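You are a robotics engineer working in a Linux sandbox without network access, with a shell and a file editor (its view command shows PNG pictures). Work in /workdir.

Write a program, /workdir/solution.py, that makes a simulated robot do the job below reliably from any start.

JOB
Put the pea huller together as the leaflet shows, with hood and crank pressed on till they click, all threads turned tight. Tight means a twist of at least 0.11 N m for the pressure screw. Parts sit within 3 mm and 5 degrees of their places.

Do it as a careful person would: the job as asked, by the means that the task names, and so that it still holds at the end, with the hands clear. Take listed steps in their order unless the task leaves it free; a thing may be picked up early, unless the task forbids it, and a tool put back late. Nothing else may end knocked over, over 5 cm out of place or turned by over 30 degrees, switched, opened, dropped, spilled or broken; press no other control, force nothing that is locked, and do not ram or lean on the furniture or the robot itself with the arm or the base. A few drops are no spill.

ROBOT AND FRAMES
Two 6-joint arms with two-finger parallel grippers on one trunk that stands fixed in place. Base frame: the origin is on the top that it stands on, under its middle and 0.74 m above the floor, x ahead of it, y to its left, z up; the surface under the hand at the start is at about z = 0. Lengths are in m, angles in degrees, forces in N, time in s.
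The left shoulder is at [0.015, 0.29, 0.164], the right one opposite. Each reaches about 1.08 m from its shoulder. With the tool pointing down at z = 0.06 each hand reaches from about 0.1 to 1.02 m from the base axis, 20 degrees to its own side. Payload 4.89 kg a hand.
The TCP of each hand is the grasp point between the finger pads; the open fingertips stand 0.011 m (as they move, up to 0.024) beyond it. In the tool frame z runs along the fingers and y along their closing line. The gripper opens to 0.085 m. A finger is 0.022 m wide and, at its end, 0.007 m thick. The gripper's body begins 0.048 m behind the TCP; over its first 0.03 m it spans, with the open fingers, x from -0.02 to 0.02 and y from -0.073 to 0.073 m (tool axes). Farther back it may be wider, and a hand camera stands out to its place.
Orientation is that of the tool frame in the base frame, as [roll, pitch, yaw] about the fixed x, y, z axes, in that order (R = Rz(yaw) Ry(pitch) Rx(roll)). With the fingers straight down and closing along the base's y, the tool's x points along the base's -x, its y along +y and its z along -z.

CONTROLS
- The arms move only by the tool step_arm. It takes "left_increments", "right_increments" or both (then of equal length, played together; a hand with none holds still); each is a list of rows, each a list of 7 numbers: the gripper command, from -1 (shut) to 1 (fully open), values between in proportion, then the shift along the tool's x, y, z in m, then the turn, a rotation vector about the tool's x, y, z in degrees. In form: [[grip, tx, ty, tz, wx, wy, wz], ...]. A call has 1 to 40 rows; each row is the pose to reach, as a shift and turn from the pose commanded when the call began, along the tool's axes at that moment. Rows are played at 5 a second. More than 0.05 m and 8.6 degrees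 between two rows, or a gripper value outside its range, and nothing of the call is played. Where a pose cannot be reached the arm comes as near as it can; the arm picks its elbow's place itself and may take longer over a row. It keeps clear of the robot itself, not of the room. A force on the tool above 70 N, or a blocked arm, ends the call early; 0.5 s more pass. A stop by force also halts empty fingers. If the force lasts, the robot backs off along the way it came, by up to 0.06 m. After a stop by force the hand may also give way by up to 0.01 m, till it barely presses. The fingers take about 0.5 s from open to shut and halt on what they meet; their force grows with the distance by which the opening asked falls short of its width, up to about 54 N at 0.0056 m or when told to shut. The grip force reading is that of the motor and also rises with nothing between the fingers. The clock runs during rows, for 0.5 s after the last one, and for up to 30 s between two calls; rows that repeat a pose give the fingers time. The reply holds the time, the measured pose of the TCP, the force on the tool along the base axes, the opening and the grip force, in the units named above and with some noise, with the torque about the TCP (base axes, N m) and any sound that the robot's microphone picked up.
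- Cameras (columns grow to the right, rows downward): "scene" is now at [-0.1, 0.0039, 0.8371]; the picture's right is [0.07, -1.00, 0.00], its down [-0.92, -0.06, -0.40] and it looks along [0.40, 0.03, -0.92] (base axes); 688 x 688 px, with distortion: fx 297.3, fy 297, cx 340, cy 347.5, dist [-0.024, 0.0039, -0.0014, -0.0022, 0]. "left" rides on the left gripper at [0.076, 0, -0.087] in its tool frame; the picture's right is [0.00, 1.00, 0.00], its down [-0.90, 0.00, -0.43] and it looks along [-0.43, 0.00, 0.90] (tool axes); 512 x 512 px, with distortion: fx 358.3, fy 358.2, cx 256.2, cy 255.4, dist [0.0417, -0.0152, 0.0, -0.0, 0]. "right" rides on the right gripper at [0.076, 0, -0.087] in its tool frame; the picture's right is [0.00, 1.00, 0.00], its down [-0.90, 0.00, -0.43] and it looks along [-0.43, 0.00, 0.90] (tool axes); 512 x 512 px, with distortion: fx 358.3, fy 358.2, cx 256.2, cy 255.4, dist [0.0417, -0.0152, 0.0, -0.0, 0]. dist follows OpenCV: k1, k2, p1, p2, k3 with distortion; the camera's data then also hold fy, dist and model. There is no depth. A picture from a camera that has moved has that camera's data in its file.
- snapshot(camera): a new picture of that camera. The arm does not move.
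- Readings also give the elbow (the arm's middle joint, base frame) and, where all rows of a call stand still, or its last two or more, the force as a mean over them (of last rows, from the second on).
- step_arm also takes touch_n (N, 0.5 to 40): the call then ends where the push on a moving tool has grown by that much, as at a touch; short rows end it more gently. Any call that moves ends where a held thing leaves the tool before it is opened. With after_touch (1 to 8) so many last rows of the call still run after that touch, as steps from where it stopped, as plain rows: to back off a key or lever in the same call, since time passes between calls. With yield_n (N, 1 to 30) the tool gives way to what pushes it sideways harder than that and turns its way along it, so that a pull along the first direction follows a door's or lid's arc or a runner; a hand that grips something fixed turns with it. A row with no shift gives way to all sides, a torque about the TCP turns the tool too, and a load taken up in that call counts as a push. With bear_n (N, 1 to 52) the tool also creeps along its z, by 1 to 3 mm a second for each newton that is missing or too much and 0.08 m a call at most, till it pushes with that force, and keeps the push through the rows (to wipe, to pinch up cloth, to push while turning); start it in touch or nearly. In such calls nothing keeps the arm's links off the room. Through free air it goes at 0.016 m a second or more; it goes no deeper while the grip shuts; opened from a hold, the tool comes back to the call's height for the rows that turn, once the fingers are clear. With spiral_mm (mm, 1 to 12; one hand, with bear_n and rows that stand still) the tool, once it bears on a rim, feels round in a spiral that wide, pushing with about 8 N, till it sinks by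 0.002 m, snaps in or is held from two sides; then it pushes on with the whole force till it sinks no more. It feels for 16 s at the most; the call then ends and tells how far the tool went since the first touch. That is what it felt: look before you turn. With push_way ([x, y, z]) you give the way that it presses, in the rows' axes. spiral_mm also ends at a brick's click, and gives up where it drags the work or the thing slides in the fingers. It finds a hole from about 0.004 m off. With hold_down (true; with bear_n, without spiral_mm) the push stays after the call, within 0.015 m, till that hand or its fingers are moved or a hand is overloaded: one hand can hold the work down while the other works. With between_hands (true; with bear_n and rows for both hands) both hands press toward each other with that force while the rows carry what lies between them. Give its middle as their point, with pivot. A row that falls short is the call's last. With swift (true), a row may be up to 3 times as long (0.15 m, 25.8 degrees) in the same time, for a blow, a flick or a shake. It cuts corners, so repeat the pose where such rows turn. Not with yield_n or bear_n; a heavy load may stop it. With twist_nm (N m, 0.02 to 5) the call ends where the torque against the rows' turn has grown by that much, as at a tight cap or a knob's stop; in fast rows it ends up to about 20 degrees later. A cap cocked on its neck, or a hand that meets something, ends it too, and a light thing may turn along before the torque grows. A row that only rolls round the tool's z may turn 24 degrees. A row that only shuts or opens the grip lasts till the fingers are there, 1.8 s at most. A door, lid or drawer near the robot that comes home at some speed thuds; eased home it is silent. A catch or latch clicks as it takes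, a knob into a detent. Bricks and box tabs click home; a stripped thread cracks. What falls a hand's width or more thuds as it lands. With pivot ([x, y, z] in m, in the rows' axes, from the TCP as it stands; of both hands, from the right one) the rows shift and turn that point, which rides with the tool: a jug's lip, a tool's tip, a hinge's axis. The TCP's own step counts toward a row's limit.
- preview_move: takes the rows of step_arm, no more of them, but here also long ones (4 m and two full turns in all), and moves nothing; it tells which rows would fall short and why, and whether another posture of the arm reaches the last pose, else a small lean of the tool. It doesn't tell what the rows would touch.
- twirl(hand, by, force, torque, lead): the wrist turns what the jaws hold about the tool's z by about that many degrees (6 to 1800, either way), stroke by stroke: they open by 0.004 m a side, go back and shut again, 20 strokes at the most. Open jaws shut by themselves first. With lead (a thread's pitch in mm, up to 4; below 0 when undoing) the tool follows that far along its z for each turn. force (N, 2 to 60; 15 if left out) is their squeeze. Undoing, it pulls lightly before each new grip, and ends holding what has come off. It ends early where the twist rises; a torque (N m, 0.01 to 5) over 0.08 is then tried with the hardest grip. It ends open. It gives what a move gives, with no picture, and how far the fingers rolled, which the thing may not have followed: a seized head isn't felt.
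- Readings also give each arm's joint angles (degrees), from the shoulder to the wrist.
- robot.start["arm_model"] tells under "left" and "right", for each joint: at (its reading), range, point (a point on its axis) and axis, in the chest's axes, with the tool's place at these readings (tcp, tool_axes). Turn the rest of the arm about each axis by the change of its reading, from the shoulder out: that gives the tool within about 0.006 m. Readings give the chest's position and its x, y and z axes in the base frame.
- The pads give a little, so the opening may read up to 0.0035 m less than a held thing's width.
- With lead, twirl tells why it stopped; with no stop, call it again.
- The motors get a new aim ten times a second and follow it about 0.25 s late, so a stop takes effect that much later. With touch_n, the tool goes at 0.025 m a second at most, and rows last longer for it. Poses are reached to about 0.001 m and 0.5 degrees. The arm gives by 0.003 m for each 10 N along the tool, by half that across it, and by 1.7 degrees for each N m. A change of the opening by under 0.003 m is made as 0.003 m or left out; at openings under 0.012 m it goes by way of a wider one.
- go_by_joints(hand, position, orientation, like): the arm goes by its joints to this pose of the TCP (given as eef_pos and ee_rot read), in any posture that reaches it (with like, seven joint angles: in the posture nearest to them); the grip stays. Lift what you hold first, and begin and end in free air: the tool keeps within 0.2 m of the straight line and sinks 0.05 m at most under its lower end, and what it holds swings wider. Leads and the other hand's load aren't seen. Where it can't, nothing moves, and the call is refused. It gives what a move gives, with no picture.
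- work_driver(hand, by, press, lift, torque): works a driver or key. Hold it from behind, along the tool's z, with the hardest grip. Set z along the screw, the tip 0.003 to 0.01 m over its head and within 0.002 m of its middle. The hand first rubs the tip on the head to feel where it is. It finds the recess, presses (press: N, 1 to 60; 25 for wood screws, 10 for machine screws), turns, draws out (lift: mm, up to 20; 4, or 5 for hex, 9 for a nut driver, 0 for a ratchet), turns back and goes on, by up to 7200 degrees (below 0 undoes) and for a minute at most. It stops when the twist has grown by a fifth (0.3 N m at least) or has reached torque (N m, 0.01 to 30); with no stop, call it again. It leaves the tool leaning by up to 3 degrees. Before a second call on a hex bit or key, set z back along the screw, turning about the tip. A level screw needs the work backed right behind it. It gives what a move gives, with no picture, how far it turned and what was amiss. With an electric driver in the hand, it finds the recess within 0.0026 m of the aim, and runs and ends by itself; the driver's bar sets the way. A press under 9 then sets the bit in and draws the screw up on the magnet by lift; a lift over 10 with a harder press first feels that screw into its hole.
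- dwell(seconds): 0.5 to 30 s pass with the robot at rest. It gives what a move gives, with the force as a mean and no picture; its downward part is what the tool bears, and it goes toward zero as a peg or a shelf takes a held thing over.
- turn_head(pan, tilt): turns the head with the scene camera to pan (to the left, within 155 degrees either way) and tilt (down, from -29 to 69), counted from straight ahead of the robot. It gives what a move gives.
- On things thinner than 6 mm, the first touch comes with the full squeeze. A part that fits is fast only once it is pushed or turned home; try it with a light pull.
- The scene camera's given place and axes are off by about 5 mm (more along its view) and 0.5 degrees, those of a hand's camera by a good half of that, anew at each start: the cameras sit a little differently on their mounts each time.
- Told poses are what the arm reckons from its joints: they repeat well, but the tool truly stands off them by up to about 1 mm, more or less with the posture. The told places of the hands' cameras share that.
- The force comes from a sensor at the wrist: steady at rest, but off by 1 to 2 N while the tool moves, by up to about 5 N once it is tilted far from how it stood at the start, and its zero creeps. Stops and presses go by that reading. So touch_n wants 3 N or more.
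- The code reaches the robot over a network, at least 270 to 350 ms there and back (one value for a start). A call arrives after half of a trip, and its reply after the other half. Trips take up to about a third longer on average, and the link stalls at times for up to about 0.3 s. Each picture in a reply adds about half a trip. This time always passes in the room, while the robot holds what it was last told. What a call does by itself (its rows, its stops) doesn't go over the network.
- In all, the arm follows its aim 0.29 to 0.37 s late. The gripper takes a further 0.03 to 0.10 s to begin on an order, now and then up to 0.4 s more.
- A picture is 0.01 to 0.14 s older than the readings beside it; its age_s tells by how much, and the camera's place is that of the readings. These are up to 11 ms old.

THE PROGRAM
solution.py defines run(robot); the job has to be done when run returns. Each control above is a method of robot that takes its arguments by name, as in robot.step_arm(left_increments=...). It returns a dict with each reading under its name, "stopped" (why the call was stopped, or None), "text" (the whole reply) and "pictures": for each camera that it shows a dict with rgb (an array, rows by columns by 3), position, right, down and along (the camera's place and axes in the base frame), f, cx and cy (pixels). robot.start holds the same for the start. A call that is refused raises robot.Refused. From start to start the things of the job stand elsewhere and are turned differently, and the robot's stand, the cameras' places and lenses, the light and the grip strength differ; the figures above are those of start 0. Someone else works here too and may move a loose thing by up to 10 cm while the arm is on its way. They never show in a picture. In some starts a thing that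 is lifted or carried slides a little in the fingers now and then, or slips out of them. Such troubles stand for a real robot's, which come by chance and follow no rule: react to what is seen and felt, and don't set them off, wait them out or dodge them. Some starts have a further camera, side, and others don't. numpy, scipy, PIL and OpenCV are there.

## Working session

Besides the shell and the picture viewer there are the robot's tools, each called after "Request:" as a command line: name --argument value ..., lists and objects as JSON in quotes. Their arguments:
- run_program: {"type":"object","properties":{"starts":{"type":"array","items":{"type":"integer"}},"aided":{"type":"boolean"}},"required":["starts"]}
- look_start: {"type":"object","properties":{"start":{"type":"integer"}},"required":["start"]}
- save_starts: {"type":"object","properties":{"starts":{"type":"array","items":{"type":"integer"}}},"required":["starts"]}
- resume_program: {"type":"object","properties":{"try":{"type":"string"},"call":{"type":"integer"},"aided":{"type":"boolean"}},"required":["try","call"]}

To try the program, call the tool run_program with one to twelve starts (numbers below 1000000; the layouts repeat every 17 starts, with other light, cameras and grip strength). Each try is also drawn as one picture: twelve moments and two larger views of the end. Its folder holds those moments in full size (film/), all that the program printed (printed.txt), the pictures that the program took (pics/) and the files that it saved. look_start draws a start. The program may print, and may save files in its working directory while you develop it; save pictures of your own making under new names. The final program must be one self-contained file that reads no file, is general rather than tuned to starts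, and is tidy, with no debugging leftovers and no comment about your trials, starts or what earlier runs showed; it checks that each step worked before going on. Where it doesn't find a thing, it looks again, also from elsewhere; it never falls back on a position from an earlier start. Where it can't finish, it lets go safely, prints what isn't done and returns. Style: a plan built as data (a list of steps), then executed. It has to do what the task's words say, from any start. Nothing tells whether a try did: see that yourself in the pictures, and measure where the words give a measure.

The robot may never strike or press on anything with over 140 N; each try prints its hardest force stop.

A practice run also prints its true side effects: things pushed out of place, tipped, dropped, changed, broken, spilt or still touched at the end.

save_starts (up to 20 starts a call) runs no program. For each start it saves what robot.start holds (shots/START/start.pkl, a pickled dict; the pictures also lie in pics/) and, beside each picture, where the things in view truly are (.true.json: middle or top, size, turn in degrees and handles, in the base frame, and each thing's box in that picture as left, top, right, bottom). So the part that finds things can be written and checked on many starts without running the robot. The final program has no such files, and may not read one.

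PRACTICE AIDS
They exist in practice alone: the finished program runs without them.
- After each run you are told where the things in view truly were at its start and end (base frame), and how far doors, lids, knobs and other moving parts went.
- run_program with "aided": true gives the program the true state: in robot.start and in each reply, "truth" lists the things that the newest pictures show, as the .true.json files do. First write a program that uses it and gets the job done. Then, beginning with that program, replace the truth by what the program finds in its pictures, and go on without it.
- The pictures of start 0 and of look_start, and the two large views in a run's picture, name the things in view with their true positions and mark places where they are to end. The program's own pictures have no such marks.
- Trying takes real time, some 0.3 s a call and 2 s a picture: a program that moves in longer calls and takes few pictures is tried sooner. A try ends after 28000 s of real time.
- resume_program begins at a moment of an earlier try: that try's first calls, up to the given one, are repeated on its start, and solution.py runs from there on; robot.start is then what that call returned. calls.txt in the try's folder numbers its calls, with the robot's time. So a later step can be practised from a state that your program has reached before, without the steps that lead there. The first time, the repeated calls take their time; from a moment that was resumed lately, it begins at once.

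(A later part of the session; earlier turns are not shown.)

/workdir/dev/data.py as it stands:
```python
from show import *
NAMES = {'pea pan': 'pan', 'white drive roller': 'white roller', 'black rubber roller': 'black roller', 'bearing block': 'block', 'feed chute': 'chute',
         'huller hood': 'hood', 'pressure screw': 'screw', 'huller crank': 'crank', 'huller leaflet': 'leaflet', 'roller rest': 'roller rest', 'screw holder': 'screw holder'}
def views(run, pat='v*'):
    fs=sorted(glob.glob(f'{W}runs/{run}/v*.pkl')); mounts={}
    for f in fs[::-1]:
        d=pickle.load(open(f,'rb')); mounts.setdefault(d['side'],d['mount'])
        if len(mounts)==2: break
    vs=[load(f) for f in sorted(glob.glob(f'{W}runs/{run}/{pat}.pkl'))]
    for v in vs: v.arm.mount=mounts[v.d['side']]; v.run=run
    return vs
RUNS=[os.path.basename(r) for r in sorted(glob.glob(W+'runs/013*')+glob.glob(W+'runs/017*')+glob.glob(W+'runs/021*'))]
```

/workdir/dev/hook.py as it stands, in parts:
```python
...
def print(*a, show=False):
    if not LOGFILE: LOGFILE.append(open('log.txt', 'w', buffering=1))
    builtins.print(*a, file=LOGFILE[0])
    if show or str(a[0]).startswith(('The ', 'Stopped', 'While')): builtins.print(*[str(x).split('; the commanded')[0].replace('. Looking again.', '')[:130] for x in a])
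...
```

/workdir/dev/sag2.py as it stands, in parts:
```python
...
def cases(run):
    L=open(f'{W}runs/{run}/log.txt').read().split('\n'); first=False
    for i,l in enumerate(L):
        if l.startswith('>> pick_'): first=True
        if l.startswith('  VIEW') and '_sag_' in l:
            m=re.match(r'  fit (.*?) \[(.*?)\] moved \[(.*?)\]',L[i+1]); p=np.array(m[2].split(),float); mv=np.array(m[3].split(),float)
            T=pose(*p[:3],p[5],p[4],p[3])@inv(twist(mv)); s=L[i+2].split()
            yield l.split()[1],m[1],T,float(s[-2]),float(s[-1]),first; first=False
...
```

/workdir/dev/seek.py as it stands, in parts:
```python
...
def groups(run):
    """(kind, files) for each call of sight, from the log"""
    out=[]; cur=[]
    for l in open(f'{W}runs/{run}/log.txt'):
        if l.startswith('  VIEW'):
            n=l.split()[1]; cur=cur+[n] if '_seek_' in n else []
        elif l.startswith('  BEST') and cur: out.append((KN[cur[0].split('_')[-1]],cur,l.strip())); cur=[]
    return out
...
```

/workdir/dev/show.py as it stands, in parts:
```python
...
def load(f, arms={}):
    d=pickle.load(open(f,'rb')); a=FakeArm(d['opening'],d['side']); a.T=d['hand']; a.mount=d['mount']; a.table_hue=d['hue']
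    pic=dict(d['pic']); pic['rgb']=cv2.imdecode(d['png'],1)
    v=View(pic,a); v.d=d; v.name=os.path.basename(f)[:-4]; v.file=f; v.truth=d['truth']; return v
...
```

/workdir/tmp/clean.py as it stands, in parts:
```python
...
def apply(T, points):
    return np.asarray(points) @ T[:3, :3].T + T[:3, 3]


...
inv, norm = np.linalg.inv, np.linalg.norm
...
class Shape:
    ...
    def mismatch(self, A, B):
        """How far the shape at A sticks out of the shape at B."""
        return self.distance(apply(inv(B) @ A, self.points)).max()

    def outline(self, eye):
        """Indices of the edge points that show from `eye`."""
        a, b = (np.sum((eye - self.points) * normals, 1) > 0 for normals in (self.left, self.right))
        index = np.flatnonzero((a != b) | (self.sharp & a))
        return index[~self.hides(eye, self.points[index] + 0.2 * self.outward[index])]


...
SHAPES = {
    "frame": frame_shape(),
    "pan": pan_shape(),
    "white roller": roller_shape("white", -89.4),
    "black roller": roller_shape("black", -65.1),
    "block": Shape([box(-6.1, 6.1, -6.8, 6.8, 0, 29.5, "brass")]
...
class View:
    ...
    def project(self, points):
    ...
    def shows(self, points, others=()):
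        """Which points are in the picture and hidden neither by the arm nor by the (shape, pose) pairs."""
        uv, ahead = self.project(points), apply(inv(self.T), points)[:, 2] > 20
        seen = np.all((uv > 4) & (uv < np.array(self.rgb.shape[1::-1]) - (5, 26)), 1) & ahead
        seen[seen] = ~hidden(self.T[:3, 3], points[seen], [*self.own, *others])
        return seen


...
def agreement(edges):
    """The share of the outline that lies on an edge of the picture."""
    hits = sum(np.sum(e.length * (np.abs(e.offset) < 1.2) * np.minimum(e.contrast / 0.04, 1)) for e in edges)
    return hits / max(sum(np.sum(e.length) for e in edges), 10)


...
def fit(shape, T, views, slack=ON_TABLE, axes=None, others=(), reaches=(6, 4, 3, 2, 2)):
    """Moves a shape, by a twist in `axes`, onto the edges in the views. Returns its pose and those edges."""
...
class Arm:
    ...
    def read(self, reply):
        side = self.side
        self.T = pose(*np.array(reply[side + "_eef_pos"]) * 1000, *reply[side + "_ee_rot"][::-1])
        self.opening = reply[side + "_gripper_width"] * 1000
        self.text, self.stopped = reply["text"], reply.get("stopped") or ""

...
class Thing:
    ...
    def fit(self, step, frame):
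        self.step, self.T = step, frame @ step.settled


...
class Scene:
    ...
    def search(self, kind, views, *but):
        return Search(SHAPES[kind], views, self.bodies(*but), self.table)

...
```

View /workdir/tmp/a.jpg

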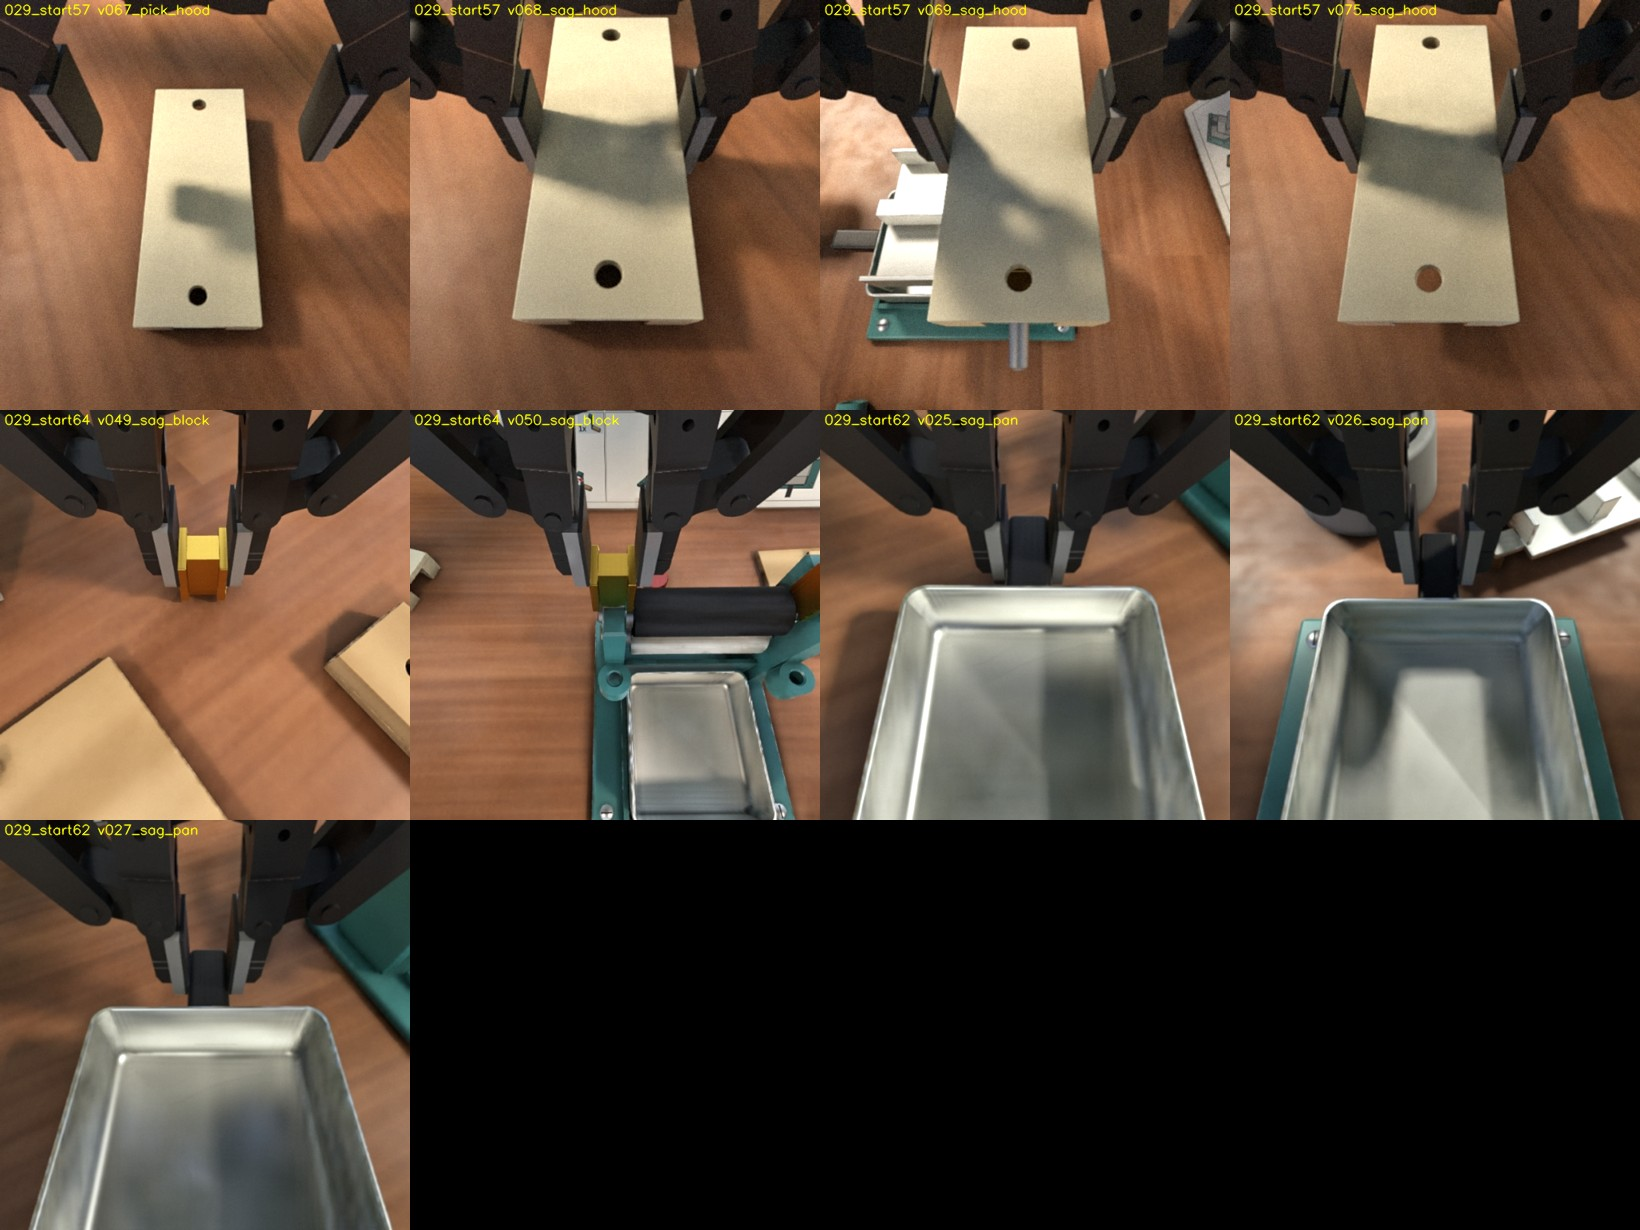

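```bash
cd /workdir/dev; cat > sag3.py <<'EOF'
from sag2 import *
STEP=0.25
DEPTHS=np.arange(-4,20,STEP)
def imprint(shape,held,view):
    edge=apply(held,shape.points[shape.outline(apply(inv(held),view.arm.mount[:3,3]))])
    points=apply(view.hand,edge[:,None]+DEPTHS[:,None]*(0,0,1))
    tone=cv2.remap(view.tone,np.float32(view.project(points)),None,cv2.INTER_LINEAR,borderMode=cv2.BORDER_REPLICATE)
    c=np.minimum(norm(tone[:,2:]-tone[:,:-2],axis=2)/tone[:,1:-1,0],CAP)
    seen=view.shows(points[:,::16].reshape(-1,3)).reshape(len(edge),-1).all(1)
    return c*seen[:,None]
CAP=float(os.environ.get('CAP',0.08))
def match(a,b):
    n=int(8/STEP); out=[]
    A=a[:,:n]; A=A-A.mean(1,keepdims=True)
    for k in range(b.shape[1]-n+1):
        B=b[:,k:k+n]; B=B-B.mean(1,keepdims=True); out.append((A*B).sum()/np.sqrt((A*A).sum()*(B*B).sum()+1e-9))
    return np.array(out)
if __name__=='__main__':
  for run in [os.path.basename(r) for pat in sys.argv[1:] for r in sorted(glob.glob(W+'runs/'+pat))]:
    for n,kind,T,sag,sup,first in cases(run):
        v=load(f'{W}runs/{run}/{n}.pkl')
        if first: held=inv(v.hand)@T; a=imprint(SHAPES[kind],held,v); s0,u0=sag,sup; continue
        m=match(a,imprint(SHAPES[kind],held,v)); k=m.argmax(); rest=m[np.abs(np.arange(len(m))-k)*STEP>2].max()
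        print(run,n,f'old {sag-s0:.1f} {sup/u0:.2f} new {k*STEP:.2f} {m[k]:.2f} next {rest:.2f} n {(a.sum(1)>0).sum()}',flush=True)
EOF
export OMP_NUM_THREADS=1 OPENBLAS_NUM_THREADS=1; (python3 sag3.py '028_*' '027_*' > ../tmp/o1.txt &  python3 sag3.py '029_*' > ../tmp/o2.txt; wait); cat ../tmp/o1.txt ../tmp/o2.txt > ../tmp/o.txt; wc -l ../tmp/o.txt; awk '{k=$2; sub(/v[0-9]*_sag_/,"",k); n[k]++; s[k]+=$8} END{for(k in n) print k,n[k],s[k]/n[k]}' ../tmp/o.txt; awk '{d=$4-$7; if($4<0&&$4>-1.2)d=$7; if (d>1||d<-1||$8<0.4||$8-$10<0.1) print}' ../tmp/o.txt | grep -v "start60 v.*hood" | sed 's/_start/s/; s/_sag_/ /' | head -120
```

```text
445 ../tmp/o.txt
pan 53 0.418491
chute 41 0.613415
block 93 0.640215
whiteroller 33 0.675455
blackroller 35 0.642286
crank 37 0.540541
hood 75 0.582533
screw 78 0.631667
028s44 v088 crank old -2.1 0.59 new 0.00 0.46 next 0.12 n 141
028s46 v086 crank old 0.7 0.60 new 2.00 0.24 next 0.08 n 326
028s47 v026 pan old 0.2 1.24 new 0.00 0.37 next 0.14 n 501
028s48 v026 pan old -1.5 0.75 new 0.00 0.60 next 0.14 n 460
028s50 v025 pan old 1.2 1.43 new 0.00 0.50 next 0.07 n 153
028s51 v026 pan old -1.9 1.54 new 0.00 0.53 next 0.09 n 135
028s51 v080 crank old 1.5 0.52 new 2.75 0.31 next 0.18 n 326
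028s51 v081 crank old 1.5 0.63 new 1.25 0.37 next 0.15 n 326
028s55 v117 crank old -2.7 0.71 new 0.00 0.17 next 0.13 n 327
028s55 v118 crank old -3.0 0.62 new 9.75 0.14 next 0.11 n 327
027s11 v039 pan old 1.1 0.18 new 0.50 0.19 next 0.12 n 378
027s11 v040 pan old -6.0 0.26 new 14.25 0.04 next 0.03 n 378
027s11 v049 pan old -0.1 0.32 new 2.00 0.18 next 0.12 n 376
027s11 v050 pan old -1.5 0.54 new 9.50 0.05 next 0.03 n 376
027s11 v059 pan old -2.3 0.20 new 2.25 0.10 next 0.08 n 276
027s11 v060 pan old 0.0 0.70 new 0.00 0.37 next 0.03 n 276
027s11 v073 pan old -0.7 0.97 new 0.00 0.30 next 0.21 n 475
027s12 v236 crank old -2.5 0.53 new 11.25 0.10 next 0.09 n 151
027s6 v033 pan old 0.3 1.02 new 0.00 0.35 next 0.05 n 167
027s7 v110 block old -0.1 1.52 new 0.25 0.39 next 0.22 n 357
027s7 v141 screw old -0.8 1.02 new 0.00 0.27 next 0.11 n 193
027s7 v156 screw old 1.9 1.00 new 0.00 0.50 next 0.34 n 102
027s9 v056 pan old 1.2 1.22 new 1.75 0.29 next 0.13 n 128
027s9 v057 pan old 1.9 1.24 new 0.50 0.32 next 0.07 n 128
027s9 v058 pan old 1.9 1.33 new 1.25 0.33 next 0.01 n 128
027s9 v167 chute old -1.3 0.90 new 0.00 0.35 next 0.06 n 311
027s9 v180 chute old 5.7 0.56 new 9.00 0.35 next 0.07 n 587
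027s9 v203 hood old 8.1 1.08 new 10.25 0.77 next 0.14 n 332
027s9 v204 hood old 8.1 1.09 new 10.25 0.78 next 0.13 n 332
027s9 v205 hood old 8.1 1.03 new 10.25 0.78 next 0.12 n 332
027s9 v206 hood old 8.1 1.09 new 10.25 0.77 next 0.13 n 332
027s9 v207 hood old 8.1 1.03 new 10.25 0.78 next 0.14 n 332
027s9 v208 hood old 8.1 1.08 new 10.25 0.77 next 0.13 n 332
027s9 v209 hood old 8.2 0.99 new 10.25 0.91 next 0.19 n 332
027s9 v251 screw old 2.3 0.90 new 2.25 0.36 next 0.17 n 178
027s9 v284 crank old -0.6 0.72 new 0.00 0.29 next 0.06 n 178
027s9 v296 crank old 0.5 0.62 new 1.25 0.36 next 0.20 n 341
027s9 v297 crank old -1.2 0.73 new 0.00 0.53 next 0.20 n 341
029s57 v069 hood old -4.0 0.65 new 4.75 0.72 next 0.35 n 361
029s57 v070 hood old -4.1 0.68 new 4.75 0.74 next 0.34 n 361
029s57 v071 hood old -3.9 0.66 new 3.75 0.66 next 0.33 n 361
029s57 v072 hood old -3.9 0.69 new 4.00 0.66 next 0.28 n 361
029s57 v073 hood old -4.0 0.65 new 4.00 0.67 next 0.29 n 361
029s57 v074 hood old -4.0 0.68 new 3.75 0.66 next 0.34 n 361
029s57 v075 hood old -4.2 0.65 new 4.00 0.76 next 0.31 n 361
029s57 v090 screw old 1.3 0.97 new 0.25 0.52 next 0.17 n 170
029s57 v096 screw old -0.6 0.86 new 0.00 0.33 next 0.14 n 170
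029s60 v032 pan old 7.6 1.41 new 4.75 0.53 next 0.21 n 128
029s62 v026 pan old -2.8 0.31 new 10.50 0.46 next 0.19 n 527
029s62 v027 pan old 0.1 0.33 new 7.75 0.31 next 0.11 n 527
029s63 v025 pan old 0.6 0.85 new 0.75 0.21 next 0.13 n 153
029s63 v026 pan old -0.2 0.76 new 0.00 0.22 next 0.15 n 153
029s63 v027 pan old 1.0 0.72 new 0.00 0.24 next 0.08 n 153
029s63 v028 pan old 0.9 0.80 new 0.00 0.24 next 0.08 n 153
029s63 v029 pan old 0.5 0.83 new 0.25 0.19 next 0.11 n 153
029s63 v079 screw old -2.6 0.88 new 0.25 0.57 next 0.04 n 163
029s64 v050 block old -3.9 0.51 new 12.00 0.55 next 0.05 n 315
029s64 v051 block old -4.8 0.52 new 11.25 0.51 next 0.06 n 315
029s64 v052 block old -4.8 0.52 new 11.25 0.52 next 0.01 n 315
029s64 v053 block old -4.8 0.51 new 11.00 0.54 next 0.03 n 315
029s64 v054 block old -4.8 0.52 new 11.00 0.58 next -0.00 n 315
029s64 v055 block old -4.8 0.52 new 11.00 0.53 next 0.03 n 315
029s64 v056 block old -2.2 0.45 new 14.00 0.62 next 0.10 n 315
029s64 v071 chute old 7.0 0.79 new 7.00 0.37 next 0.12 n 595
```

```bash
cd /workdir; python3 - <<'EOF'
import glob,re,numpy as np,collections
C=collections.Counter(); ex=[]
for f in sorted(glob.glob('runs/02[5789]_*/log.txt')):
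    L=open(f).read().split('\n'); tag=''
    for i,l in enumerate(L[:-1]):
        if l.startswith('>>') and not l.startswith(('>> sag','>> in_hand')): tag=l.split()[1]
        if 'touch_n' in l and 'stopped' not in l:
            C[tag.split('_')[0],'all']+=1
            n=L[i+1]
            if 'touch_n' in n and re.search(r"touch_n': (\d+)",n)[1]==re.search(r"touch_n': (\d+)",l)[1] and ' n1 ' in n:
                C[tag.split('_')[0],'rep']+=1
                p=[np.array(re.search(r'\} \[(.*?)\]',x)[1].split(),float) for x in (l,n)]; F=[np.array(re.search(r'F\[(.*?)\]',x)[1].split(),float) for x in (l,n)]
                ex.append((tag,round(np.linalg.norm(p[1]-p[0]),1),round(np.linalg.norm(F[0]),1),round(np.linalg.norm(F[1]),1)))
print(C)
for t in sorted(set(e[0] for e in ex)): print(t,[e[1:] for e in ex if e[0]==t][:14].__repr__().replace('np.float64',''))
EOF
```

```text
Counter({('pick', 'all'): 1195, ('approach', 'all'): 115, ('lower', 'all'): 100, ('lower', 'rep'): 69, ('pick', 'rep'): 59, ('approach', 'rep'): 1})
approach_crank [((1.5), (1.0), (0.7))]
lower_blackroller [((0.2), (5.7), (1.3)), ((0.2), (4.3), (2.5)), ((0.2), (5.7), (3.3)), ((0.3), (4.4), (2.2)), ((0.2), (5.5), (1.3)), ((1.2), (2.8), (0.9)), ((0.1), (5.9), (1.6)), ((0.5), (3.7), (1.5))]
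lower_block [((0.1), (3.9), (2.2)), ((0.4), (4.7), (0.6)), ((0.7), (5.5), (0.9)), ((0.4), (4.8), (0.8)), ((0.5), (4.4), (1.2)), ((0.3), (5.5), (1.9)), ((0.1), (5.4), (0.8)), ((0.1), (4.1), (1.4)), ((0.2), (7.7), (12.1)), ((0.2), (12.1), (1.4)), ((0.1), (6.0), (12.9)), ((0.2), (12.9), (2.4)), ((0.1), (2.9), (3.6)), ((0.3), (5.6), (0.8))]
lower_pan [((0.1), (2.0), (0.8)), ((0.5), (0.8), (3.3))]
lower_screw [((0.4), (3.7), (0.9)), ((0.2), (4.5), (7.6))]
lower_whiteroller [((0.2), (6.6), (2.2)), ((0.4), (6.2), (2.2)), ((0.2), (5.3), (1.6)), ((0.2), (6.9), (2.1)), ((0.1), (5.6), (0.9)), ((0.3), (3.8), (1.3))]
pick_blackroller [((0.5), (6.1), (11.0)), ((3.1), (11.0), (10.6)), ((0.7), (10.6), (8.1)), ((0.1), (8.1), (4.7)), ((1.1), (4.7), (4.0)), ((6.1), (2.3), (1.2)), ((1.6), (2.9), (2.1)), ((1.3), (2.0), (2.2)), ((3.3), (9.2), (1.1)), ((0.3), (3.6), (5.9)), ((0.5), (5.9), (8.5)), ((0.1), (8.5), (8.9)), ((6.6), (4.1), (4.3)), ((1.6), (1.8), (2.0))]
pick_block [((1.6), (1.5), (0.8)), ((1.3), (2.4), (2.3)), ((1.4), (0.3), (0.5))]
pick_chute [((4.6), (16.6), (14.5)), ((1.6), (14.5), (11.2)), ((1.8), (11.2), (10.2)), ((1.8), (2.1), (2.0)), ((5.6), (1.7), (1.8)), ((1.2), (2.3), (2.1)), ((1.1), (0.7), (1.1)), ((4.1), (2.0), (2.0)), ((1.6), (1.4), (1.2))]
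pick_crank [((4.7), (2.6), (2.8)), ((1.1), (2.8), (2.4)), ((2.7), (0.9), (0.8)), ((6.8), (0.9), (1.3)), ((1.7), (1.1), (1.2)), ((1.7), (1.5), (0.8)), ((1.2), (0.5), (1.3))]
pick_hood [((1.6), (1.1), (1.3)), ((1.2), (4.5), (4.4)), ((1.3), (0.7), (0.5)), ((1.7), (1.5), (1.1)), ((1.1), (1.6), (1.9))]
pick_pan [((1.5), (1.5), (1.4))]
pick_screw [((2.1), (0.8), (1.1)), ((1.9), (1.1), (1.0)), ((1.7), (1.1), (0.7)), ((0.3), (5.0), (5.9)), ((0.5), (5.9), (10.8)), ((0.2), (10.8), (13.1)), ((5.2), (0.5), (0.6)), ((1.7), (0.7), (1.1)), ((1.5), (0.8), (0.7)), ((2.0), (1.0), (0.6))]
pick_whiteroller [((1.7), (1.8), (1.7)), ((2.1), (2.6), (2.4)), ((1.8), (2.4), (2.4)), ((1.3), (2.9), (2.8)), ((2.3), (4.9), (7.4)), ((5.4), (7.4), (0.4)), ((3.5), (0.4), (0.9)), ((1.6), (2.2), (1.9)), ((1.7), (2.7), (3.3)), ((2.0), (1.7), (1.8))]
```

```bash
cd /workdir/dev; cat > sits2.py <<'EOF'
from seek import *
import collections
def pairs(run):
    cur=[]
    for l in open(f'{W}runs/{run}/log.txt'):
        if l.startswith('  VIEW'):
            n=l.split()[1]; cur=cur+[n] if '_in_place_' in n or '_review' in n else []
        elif l.startswith('>> sits') and cur: yield cur; cur=[]
S=collections.defaultdict(list)
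for run in [os.path.basename(r) for pat in sys.argv[1:] for r in sorted(glob.glob(W+'runs/'+pat))]:
    for names in pairs(run):
        vs=[load(f'{W}runs/{run}/{n}.pkl') for n in names]; things=vs[-1].d['things']
        fitted=[i for i,t in enumerate(things) if t[2]]
        for i in fitted:
            k,T,_=things[i]; others=[(SHAPES[a],b) for j,(a,b,_) in enumerate(things) if j!=i]
            U,e=fit(SHAPES[k],T,vs,(2,)*6,others=others)
            print(run,names[-1],len(fitted),k.replace(' ',''),fitted.index(i),f'{sum(x.length.sum() for x in e):.0f} {agreement(e):.2f} {SHAPES[k].mismatch(U,T):.1f}',flush=True)
EOF
export OMP_NUM_THREADS=1 OPENBLAS_NUM_THREADS=1; (python3 sits2.py '028_*' > ../tmp/o1.txt &  python3 sits2.py '029_*' > ../tmp/o2.txt; wait); cat ../tmp/o1.txt ../tmp/o2.txt > ../tmp/o.txt; python3 - <<'EOF'
import collections,numpy as np
S=collections.defaultdict(list)
for l in open('/workdir/tmp/o.txt'):
    r,n,nf,k,i,L,a,m=l.split()
    if r=='029_start60':
        if k=='block': print(l.strip())
        continue
    S[int(i),k,int(nf)+('review' in n)].append((float(L),float(a),float(m)))
for key in sorted(S):
    v=np.array(S[key]); bad=(v[:,1]<=0.5)|(v[:,2]>=4)
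    print(key,len(v),'len %.0f-%.0f'%(v[:,0].min(),np.median(v[:,0])),'agr min %.2f med %.2f'%(v[:,1].min(),np.median(v[:,1])),'mis max %.1f'%v[:,2].max(),'bad',bad.sum(),[tuple(map(float,x)) for x in v[bad][:3]] if bad.sum()<6 else '')
EOF
```

```text
029_start60 v052_in_place_block 4 block 3 241 0.97 1.0
029_start60 v058_in_place_block 5 block 3 245 0.48 1.3
029_start60 v058_in_place_block 5 block 4 234 0.96 1.9
029_start60 v068_in_place_chute 6 block 3 248 0.51 3.5
029_start60 v068_in_place_chute 6 block 4 242 0.91 2.0
(0, 'pan', 1) 22 len 868-915 agr min 0.77 med 0.85 mis max 1.7 bad 0 []
(0, 'pan', 2) 22 len 738-767 agr min 0.67 med 0.82 mis max 3.2 bad 0 []
(0, 'pan', 3) 22 len 538-683 agr min 0.70 med 0.81 mis max 3.9 bad 0 []
(0, 'pan', 4) 22 len 412-556 agr min 0.59 med 0.76 mis max 4.7 bad 1 [(441.0, 0.74, 4.7)]
(0, 'pan', 5) 22 len 430-486 agr min 0.69 med 0.79 mis max 4.5 bad 3 [(463.0, 0.7, 4.5), (476.0, 0.73, 4.2), (459.0, 0.79, 4.5)]
(0, 'pan', 6) 22 len 343-380 agr min 0.79 med 0.89 mis max 3.8 bad 0 []
(0, 'pan', 7) 22 len 108-439 agr min 0.74 med 0.85 mis max 9.8 bad 17 
(0, 'pan', 8) 22 len 19-246 agr min 0.66 med 0.86 mis max 11.0 bad 2 [(369.0, 0.84, 11.0), (469.0, 0.75, 4.9)]
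(0, 'pan', 9) 22 len 19-282 agr min 0.75 med 0.89 mis max 3.2 bad 0 []
(0, 'pan', 10) 22 len 146-172 agr min 0.74 med 0.82 mis max 4.6 bad 1 [(175.0, 0.74, 4.6)]
(0, 'pan', 11) 22 len 255-300 agr min 0.80 med 0.90 mis max 2.5 bad 0 []
(1, 'whiteroller', 2) 22 len 262-302 agr min 0.87 med 0.92 mis max 1.7 bad 0 []
(1, 'whiteroller', 3) 22 len 117-160 agr min 0.84 med 0.90 mis max 6.1 bad 2 [(127.0, 0.93, 4.0), (132.0, 0.91, 6.1)]
(1, 'whiteroller', 4) 22 len 82-184 agr min 0.81 med 0.89 mis max 9.2 bad 1 [(125.0, 0.95, 9.2)]
(1, 'whiteroller', 5) 22 len 56-158 agr min 0.88 med 0.91 mis max 2.6 bad 0 []
(1, 'whiteroller', 6) 22 len 112-160 agr min 0.76 med 0.83 mis max 2.8 bad 0 []
(1, 'whiteroller', 7) 22 len 64-96 agr min 0.69 med 0.87 mis max 9.2 bad 8 
(1, 'whiteroller', 8) 22 len 38-133 agr min 0.79 med 0.89 mis max 4.9 bad 1 [(134.0, 0.79, 4.9)]
(1, 'whiteroller', 9) 22 len 15-82 agr min 0.62 med 0.92 mis max 4.1 bad 1 [(112.0, 0.91, 4.1)]
(1, 'whiteroller', 10) 22 len 38-89 agr min 0.70 med 0.93 mis max 3.4 bad 0 []
(1, 'whiteroller', 11) 22 len 31-80 agr min 0.76 med 0.92 mis max 5.9 bad 2 [(76.0, 0.91, 5.9), (80.0, 0.85, 4.3)]
(2, 'blackroller', 3) 22 len 306-314 agr min 0.84 med 0.91 mis max 1.4 bad 0 []
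(2, 'blackroller', 4) 22 len 222-278 agr min 0.85 med 0.94 mis max 1.9 bad 0 []
(2, 'blackroller', 5) 22 len 220-261 agr min 0.88 med 0.93 mis max 1.8 bad 0 []
(2, 'blackroller', 6) 22 len 247-286 agr min 0.90 med 0.94 mis max 1.5 bad 0 []
(2, 'blackroller', 7) 22 len 0-12 agr min 0.00 med 0.80 mis max 1.7 bad 8 
(2, 'blackroller', 8) 22 len 0-8 agr min 0.00 med 0.59 mis max 2.0 bad 8 
(2, 'blackroller', 9) 22 len 0-11 agr min 0.00 med 0.92 mis max 1.6 bad 8 
(2, 'blackroller', 10) 22 len 53-85 agr min 0.79 med 0.93 mis max 8.0 bad 4 [(84.0, 0.79, 4.9), (53.0, 0.88, 8.0), (65.0, 0.86, 5.0)]
(2, 'blackroller', 11) 22 len 40-76 agr min 0.74 med 0.98 mis max 4.9 bad 4 [(84.0, 0.94, 4.2), (40.0, 0.74, 4.9), (46.0, 0.99, 4.9)]
(3, 'block', 4) 22 len 217-238 agr min 0.72 med 0.94 mis max 2.0 bad 0 []
(3, 'block', 5) 22 len 52-198 agr min 0.84 med 0.93 mis max 1.9 bad 0 []
(3, 'block', 6) 22 len 217-265 agr min 0.69 med 0.92 mis max 2.4 bad 0 []
(3, 'block', 7) 22 len 0-19 agr min 0.00 med 0.80 mis max 2.5 bad 1 [(0.0, 0.0, 0.0)]
(3, 'block', 8) 22 len 0-18 agr min 0.00 med 0.89 mis max 1.6 bad 6 
(3, 'block', 9) 22 len 0-0 agr min 0.00 med 0.00 mis max 0.0 bad 22 
(3, 'block', 10) 22 len 74-80 agr min 0.78 med 0.94 mis max 2.8 bad 0 []
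(3, 'block', 11) 22 len 0-14 agr min 0.00 med 0.83 mis max 2.3 bad 10 
(4, 'block', 5) 22 len 215-242 agr min 0.85 med 0.93 mis max 1.5 bad 0 []
(4, 'block', 6) 22 len 213-234 agr min 0.84 med 0.93 mis max 1.5 bad 0 []
(4, 'block', 7) 22 len 0-6 agr min 0.00 med 0.59 mis max 2.6 bad 8 
(4, 'block', 8) 22 len 0-0 agr min 0.00 med 0.00 mis max 0.0 bad 22 
(4, 'block', 9) 22 len 0-19 agr min 0.00 med 0.91 mis max 2.0 bad 8 
(4, 'block', 10) 22 len 0-0 agr min 0.00 med 0.00 mis max 0.0 bad 22 
(4, 'block', 11) 22 len 0-6 agr min 0.00 med 0.47 mis max 2.4 bad 12 
(5, 'chute', 6) 22 len 722-748 agr min 0.75 med 0.88 mis max 2.5 bad 0 []
(5, 'chute', 7) 22 len 479-686 agr min 0.80 med 0.90 mis max 2.1 bad 0 []
(5, 'chute', 8) 22 len 316-551 agr min 0.74 med 0.83 mis max 2.4 bad 0 []
(5, 'chute', 9) 22 len 310-530 agr min 0.74 med 0.85 mis max 2.7 bad 0 []
(5, 'chute', 10) 22 len 240-268 agr min 0.72 med 0.83 mis max 3.1 bad 0 []
(5, 'chute', 11) 22 len 428-450 agr min 0.84 med 0.89 mis max 2.5 bad 0 []
(6, 'hood', 7) 22 len 592-618 agr min 0.91 med 0.95 mis max 1.3 bad 0 []
(6, 'hood', 8) 22 len 467-610 agr min 0.87 med 0.95 mis max 1.7 bad 0 []
(6, 'hood', 9) 22 len 450-509 agr min 0.75 med 0.94 mis max 3.7 bad 0 []
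(6, 'hood', 10) 22 len 437-452 agr min 0.88 med 0.95 mis max 1.3 bad 0 []
(6, 'hood', 11) 22 len 469-490 agr min 0.85 med 0.91 mis max 1.2 bad 0 []
(7, 'screw', 8) 22 len 154-159 agr min 0.64 med 0.85 mis max 1.2 bad 0 []
(7, 'screw', 9) 22 len 33-115 agr min 0.72 med 0.90 mis max 1.5 bad 0 []
(7, 'screw', 10) 22 len 130-158 agr min 0.76 med 0.85 mis max 1.5 bad 0 []
(7, 'screw', 11) 22 len 102-113 agr min 0.85 med 0.92 mis max 1.8 bad 0 []
(8, 'screw', 9) 22 len 155-159 agr min 0.67 med 0.86 mis max 1.3 bad 0 []
(8, 'screw', 10) 22 len 0-0 agr min 0.00 med 0.00 mis max 1.0 bad 19 
(8, 'screw', 11) 22 len 106-120 agr min 0.86 med 0.94 mis max 1.4 bad 0 []
(9, 'crank', 10) 22 len 281-303 agr min 0.79 med 0.85 mis max 1.6 bad 0 []
(9, 'crank', 11) 22 len 126-145 agr min 0.81 med 0.89 mis max 1.8 bad 0 []
```

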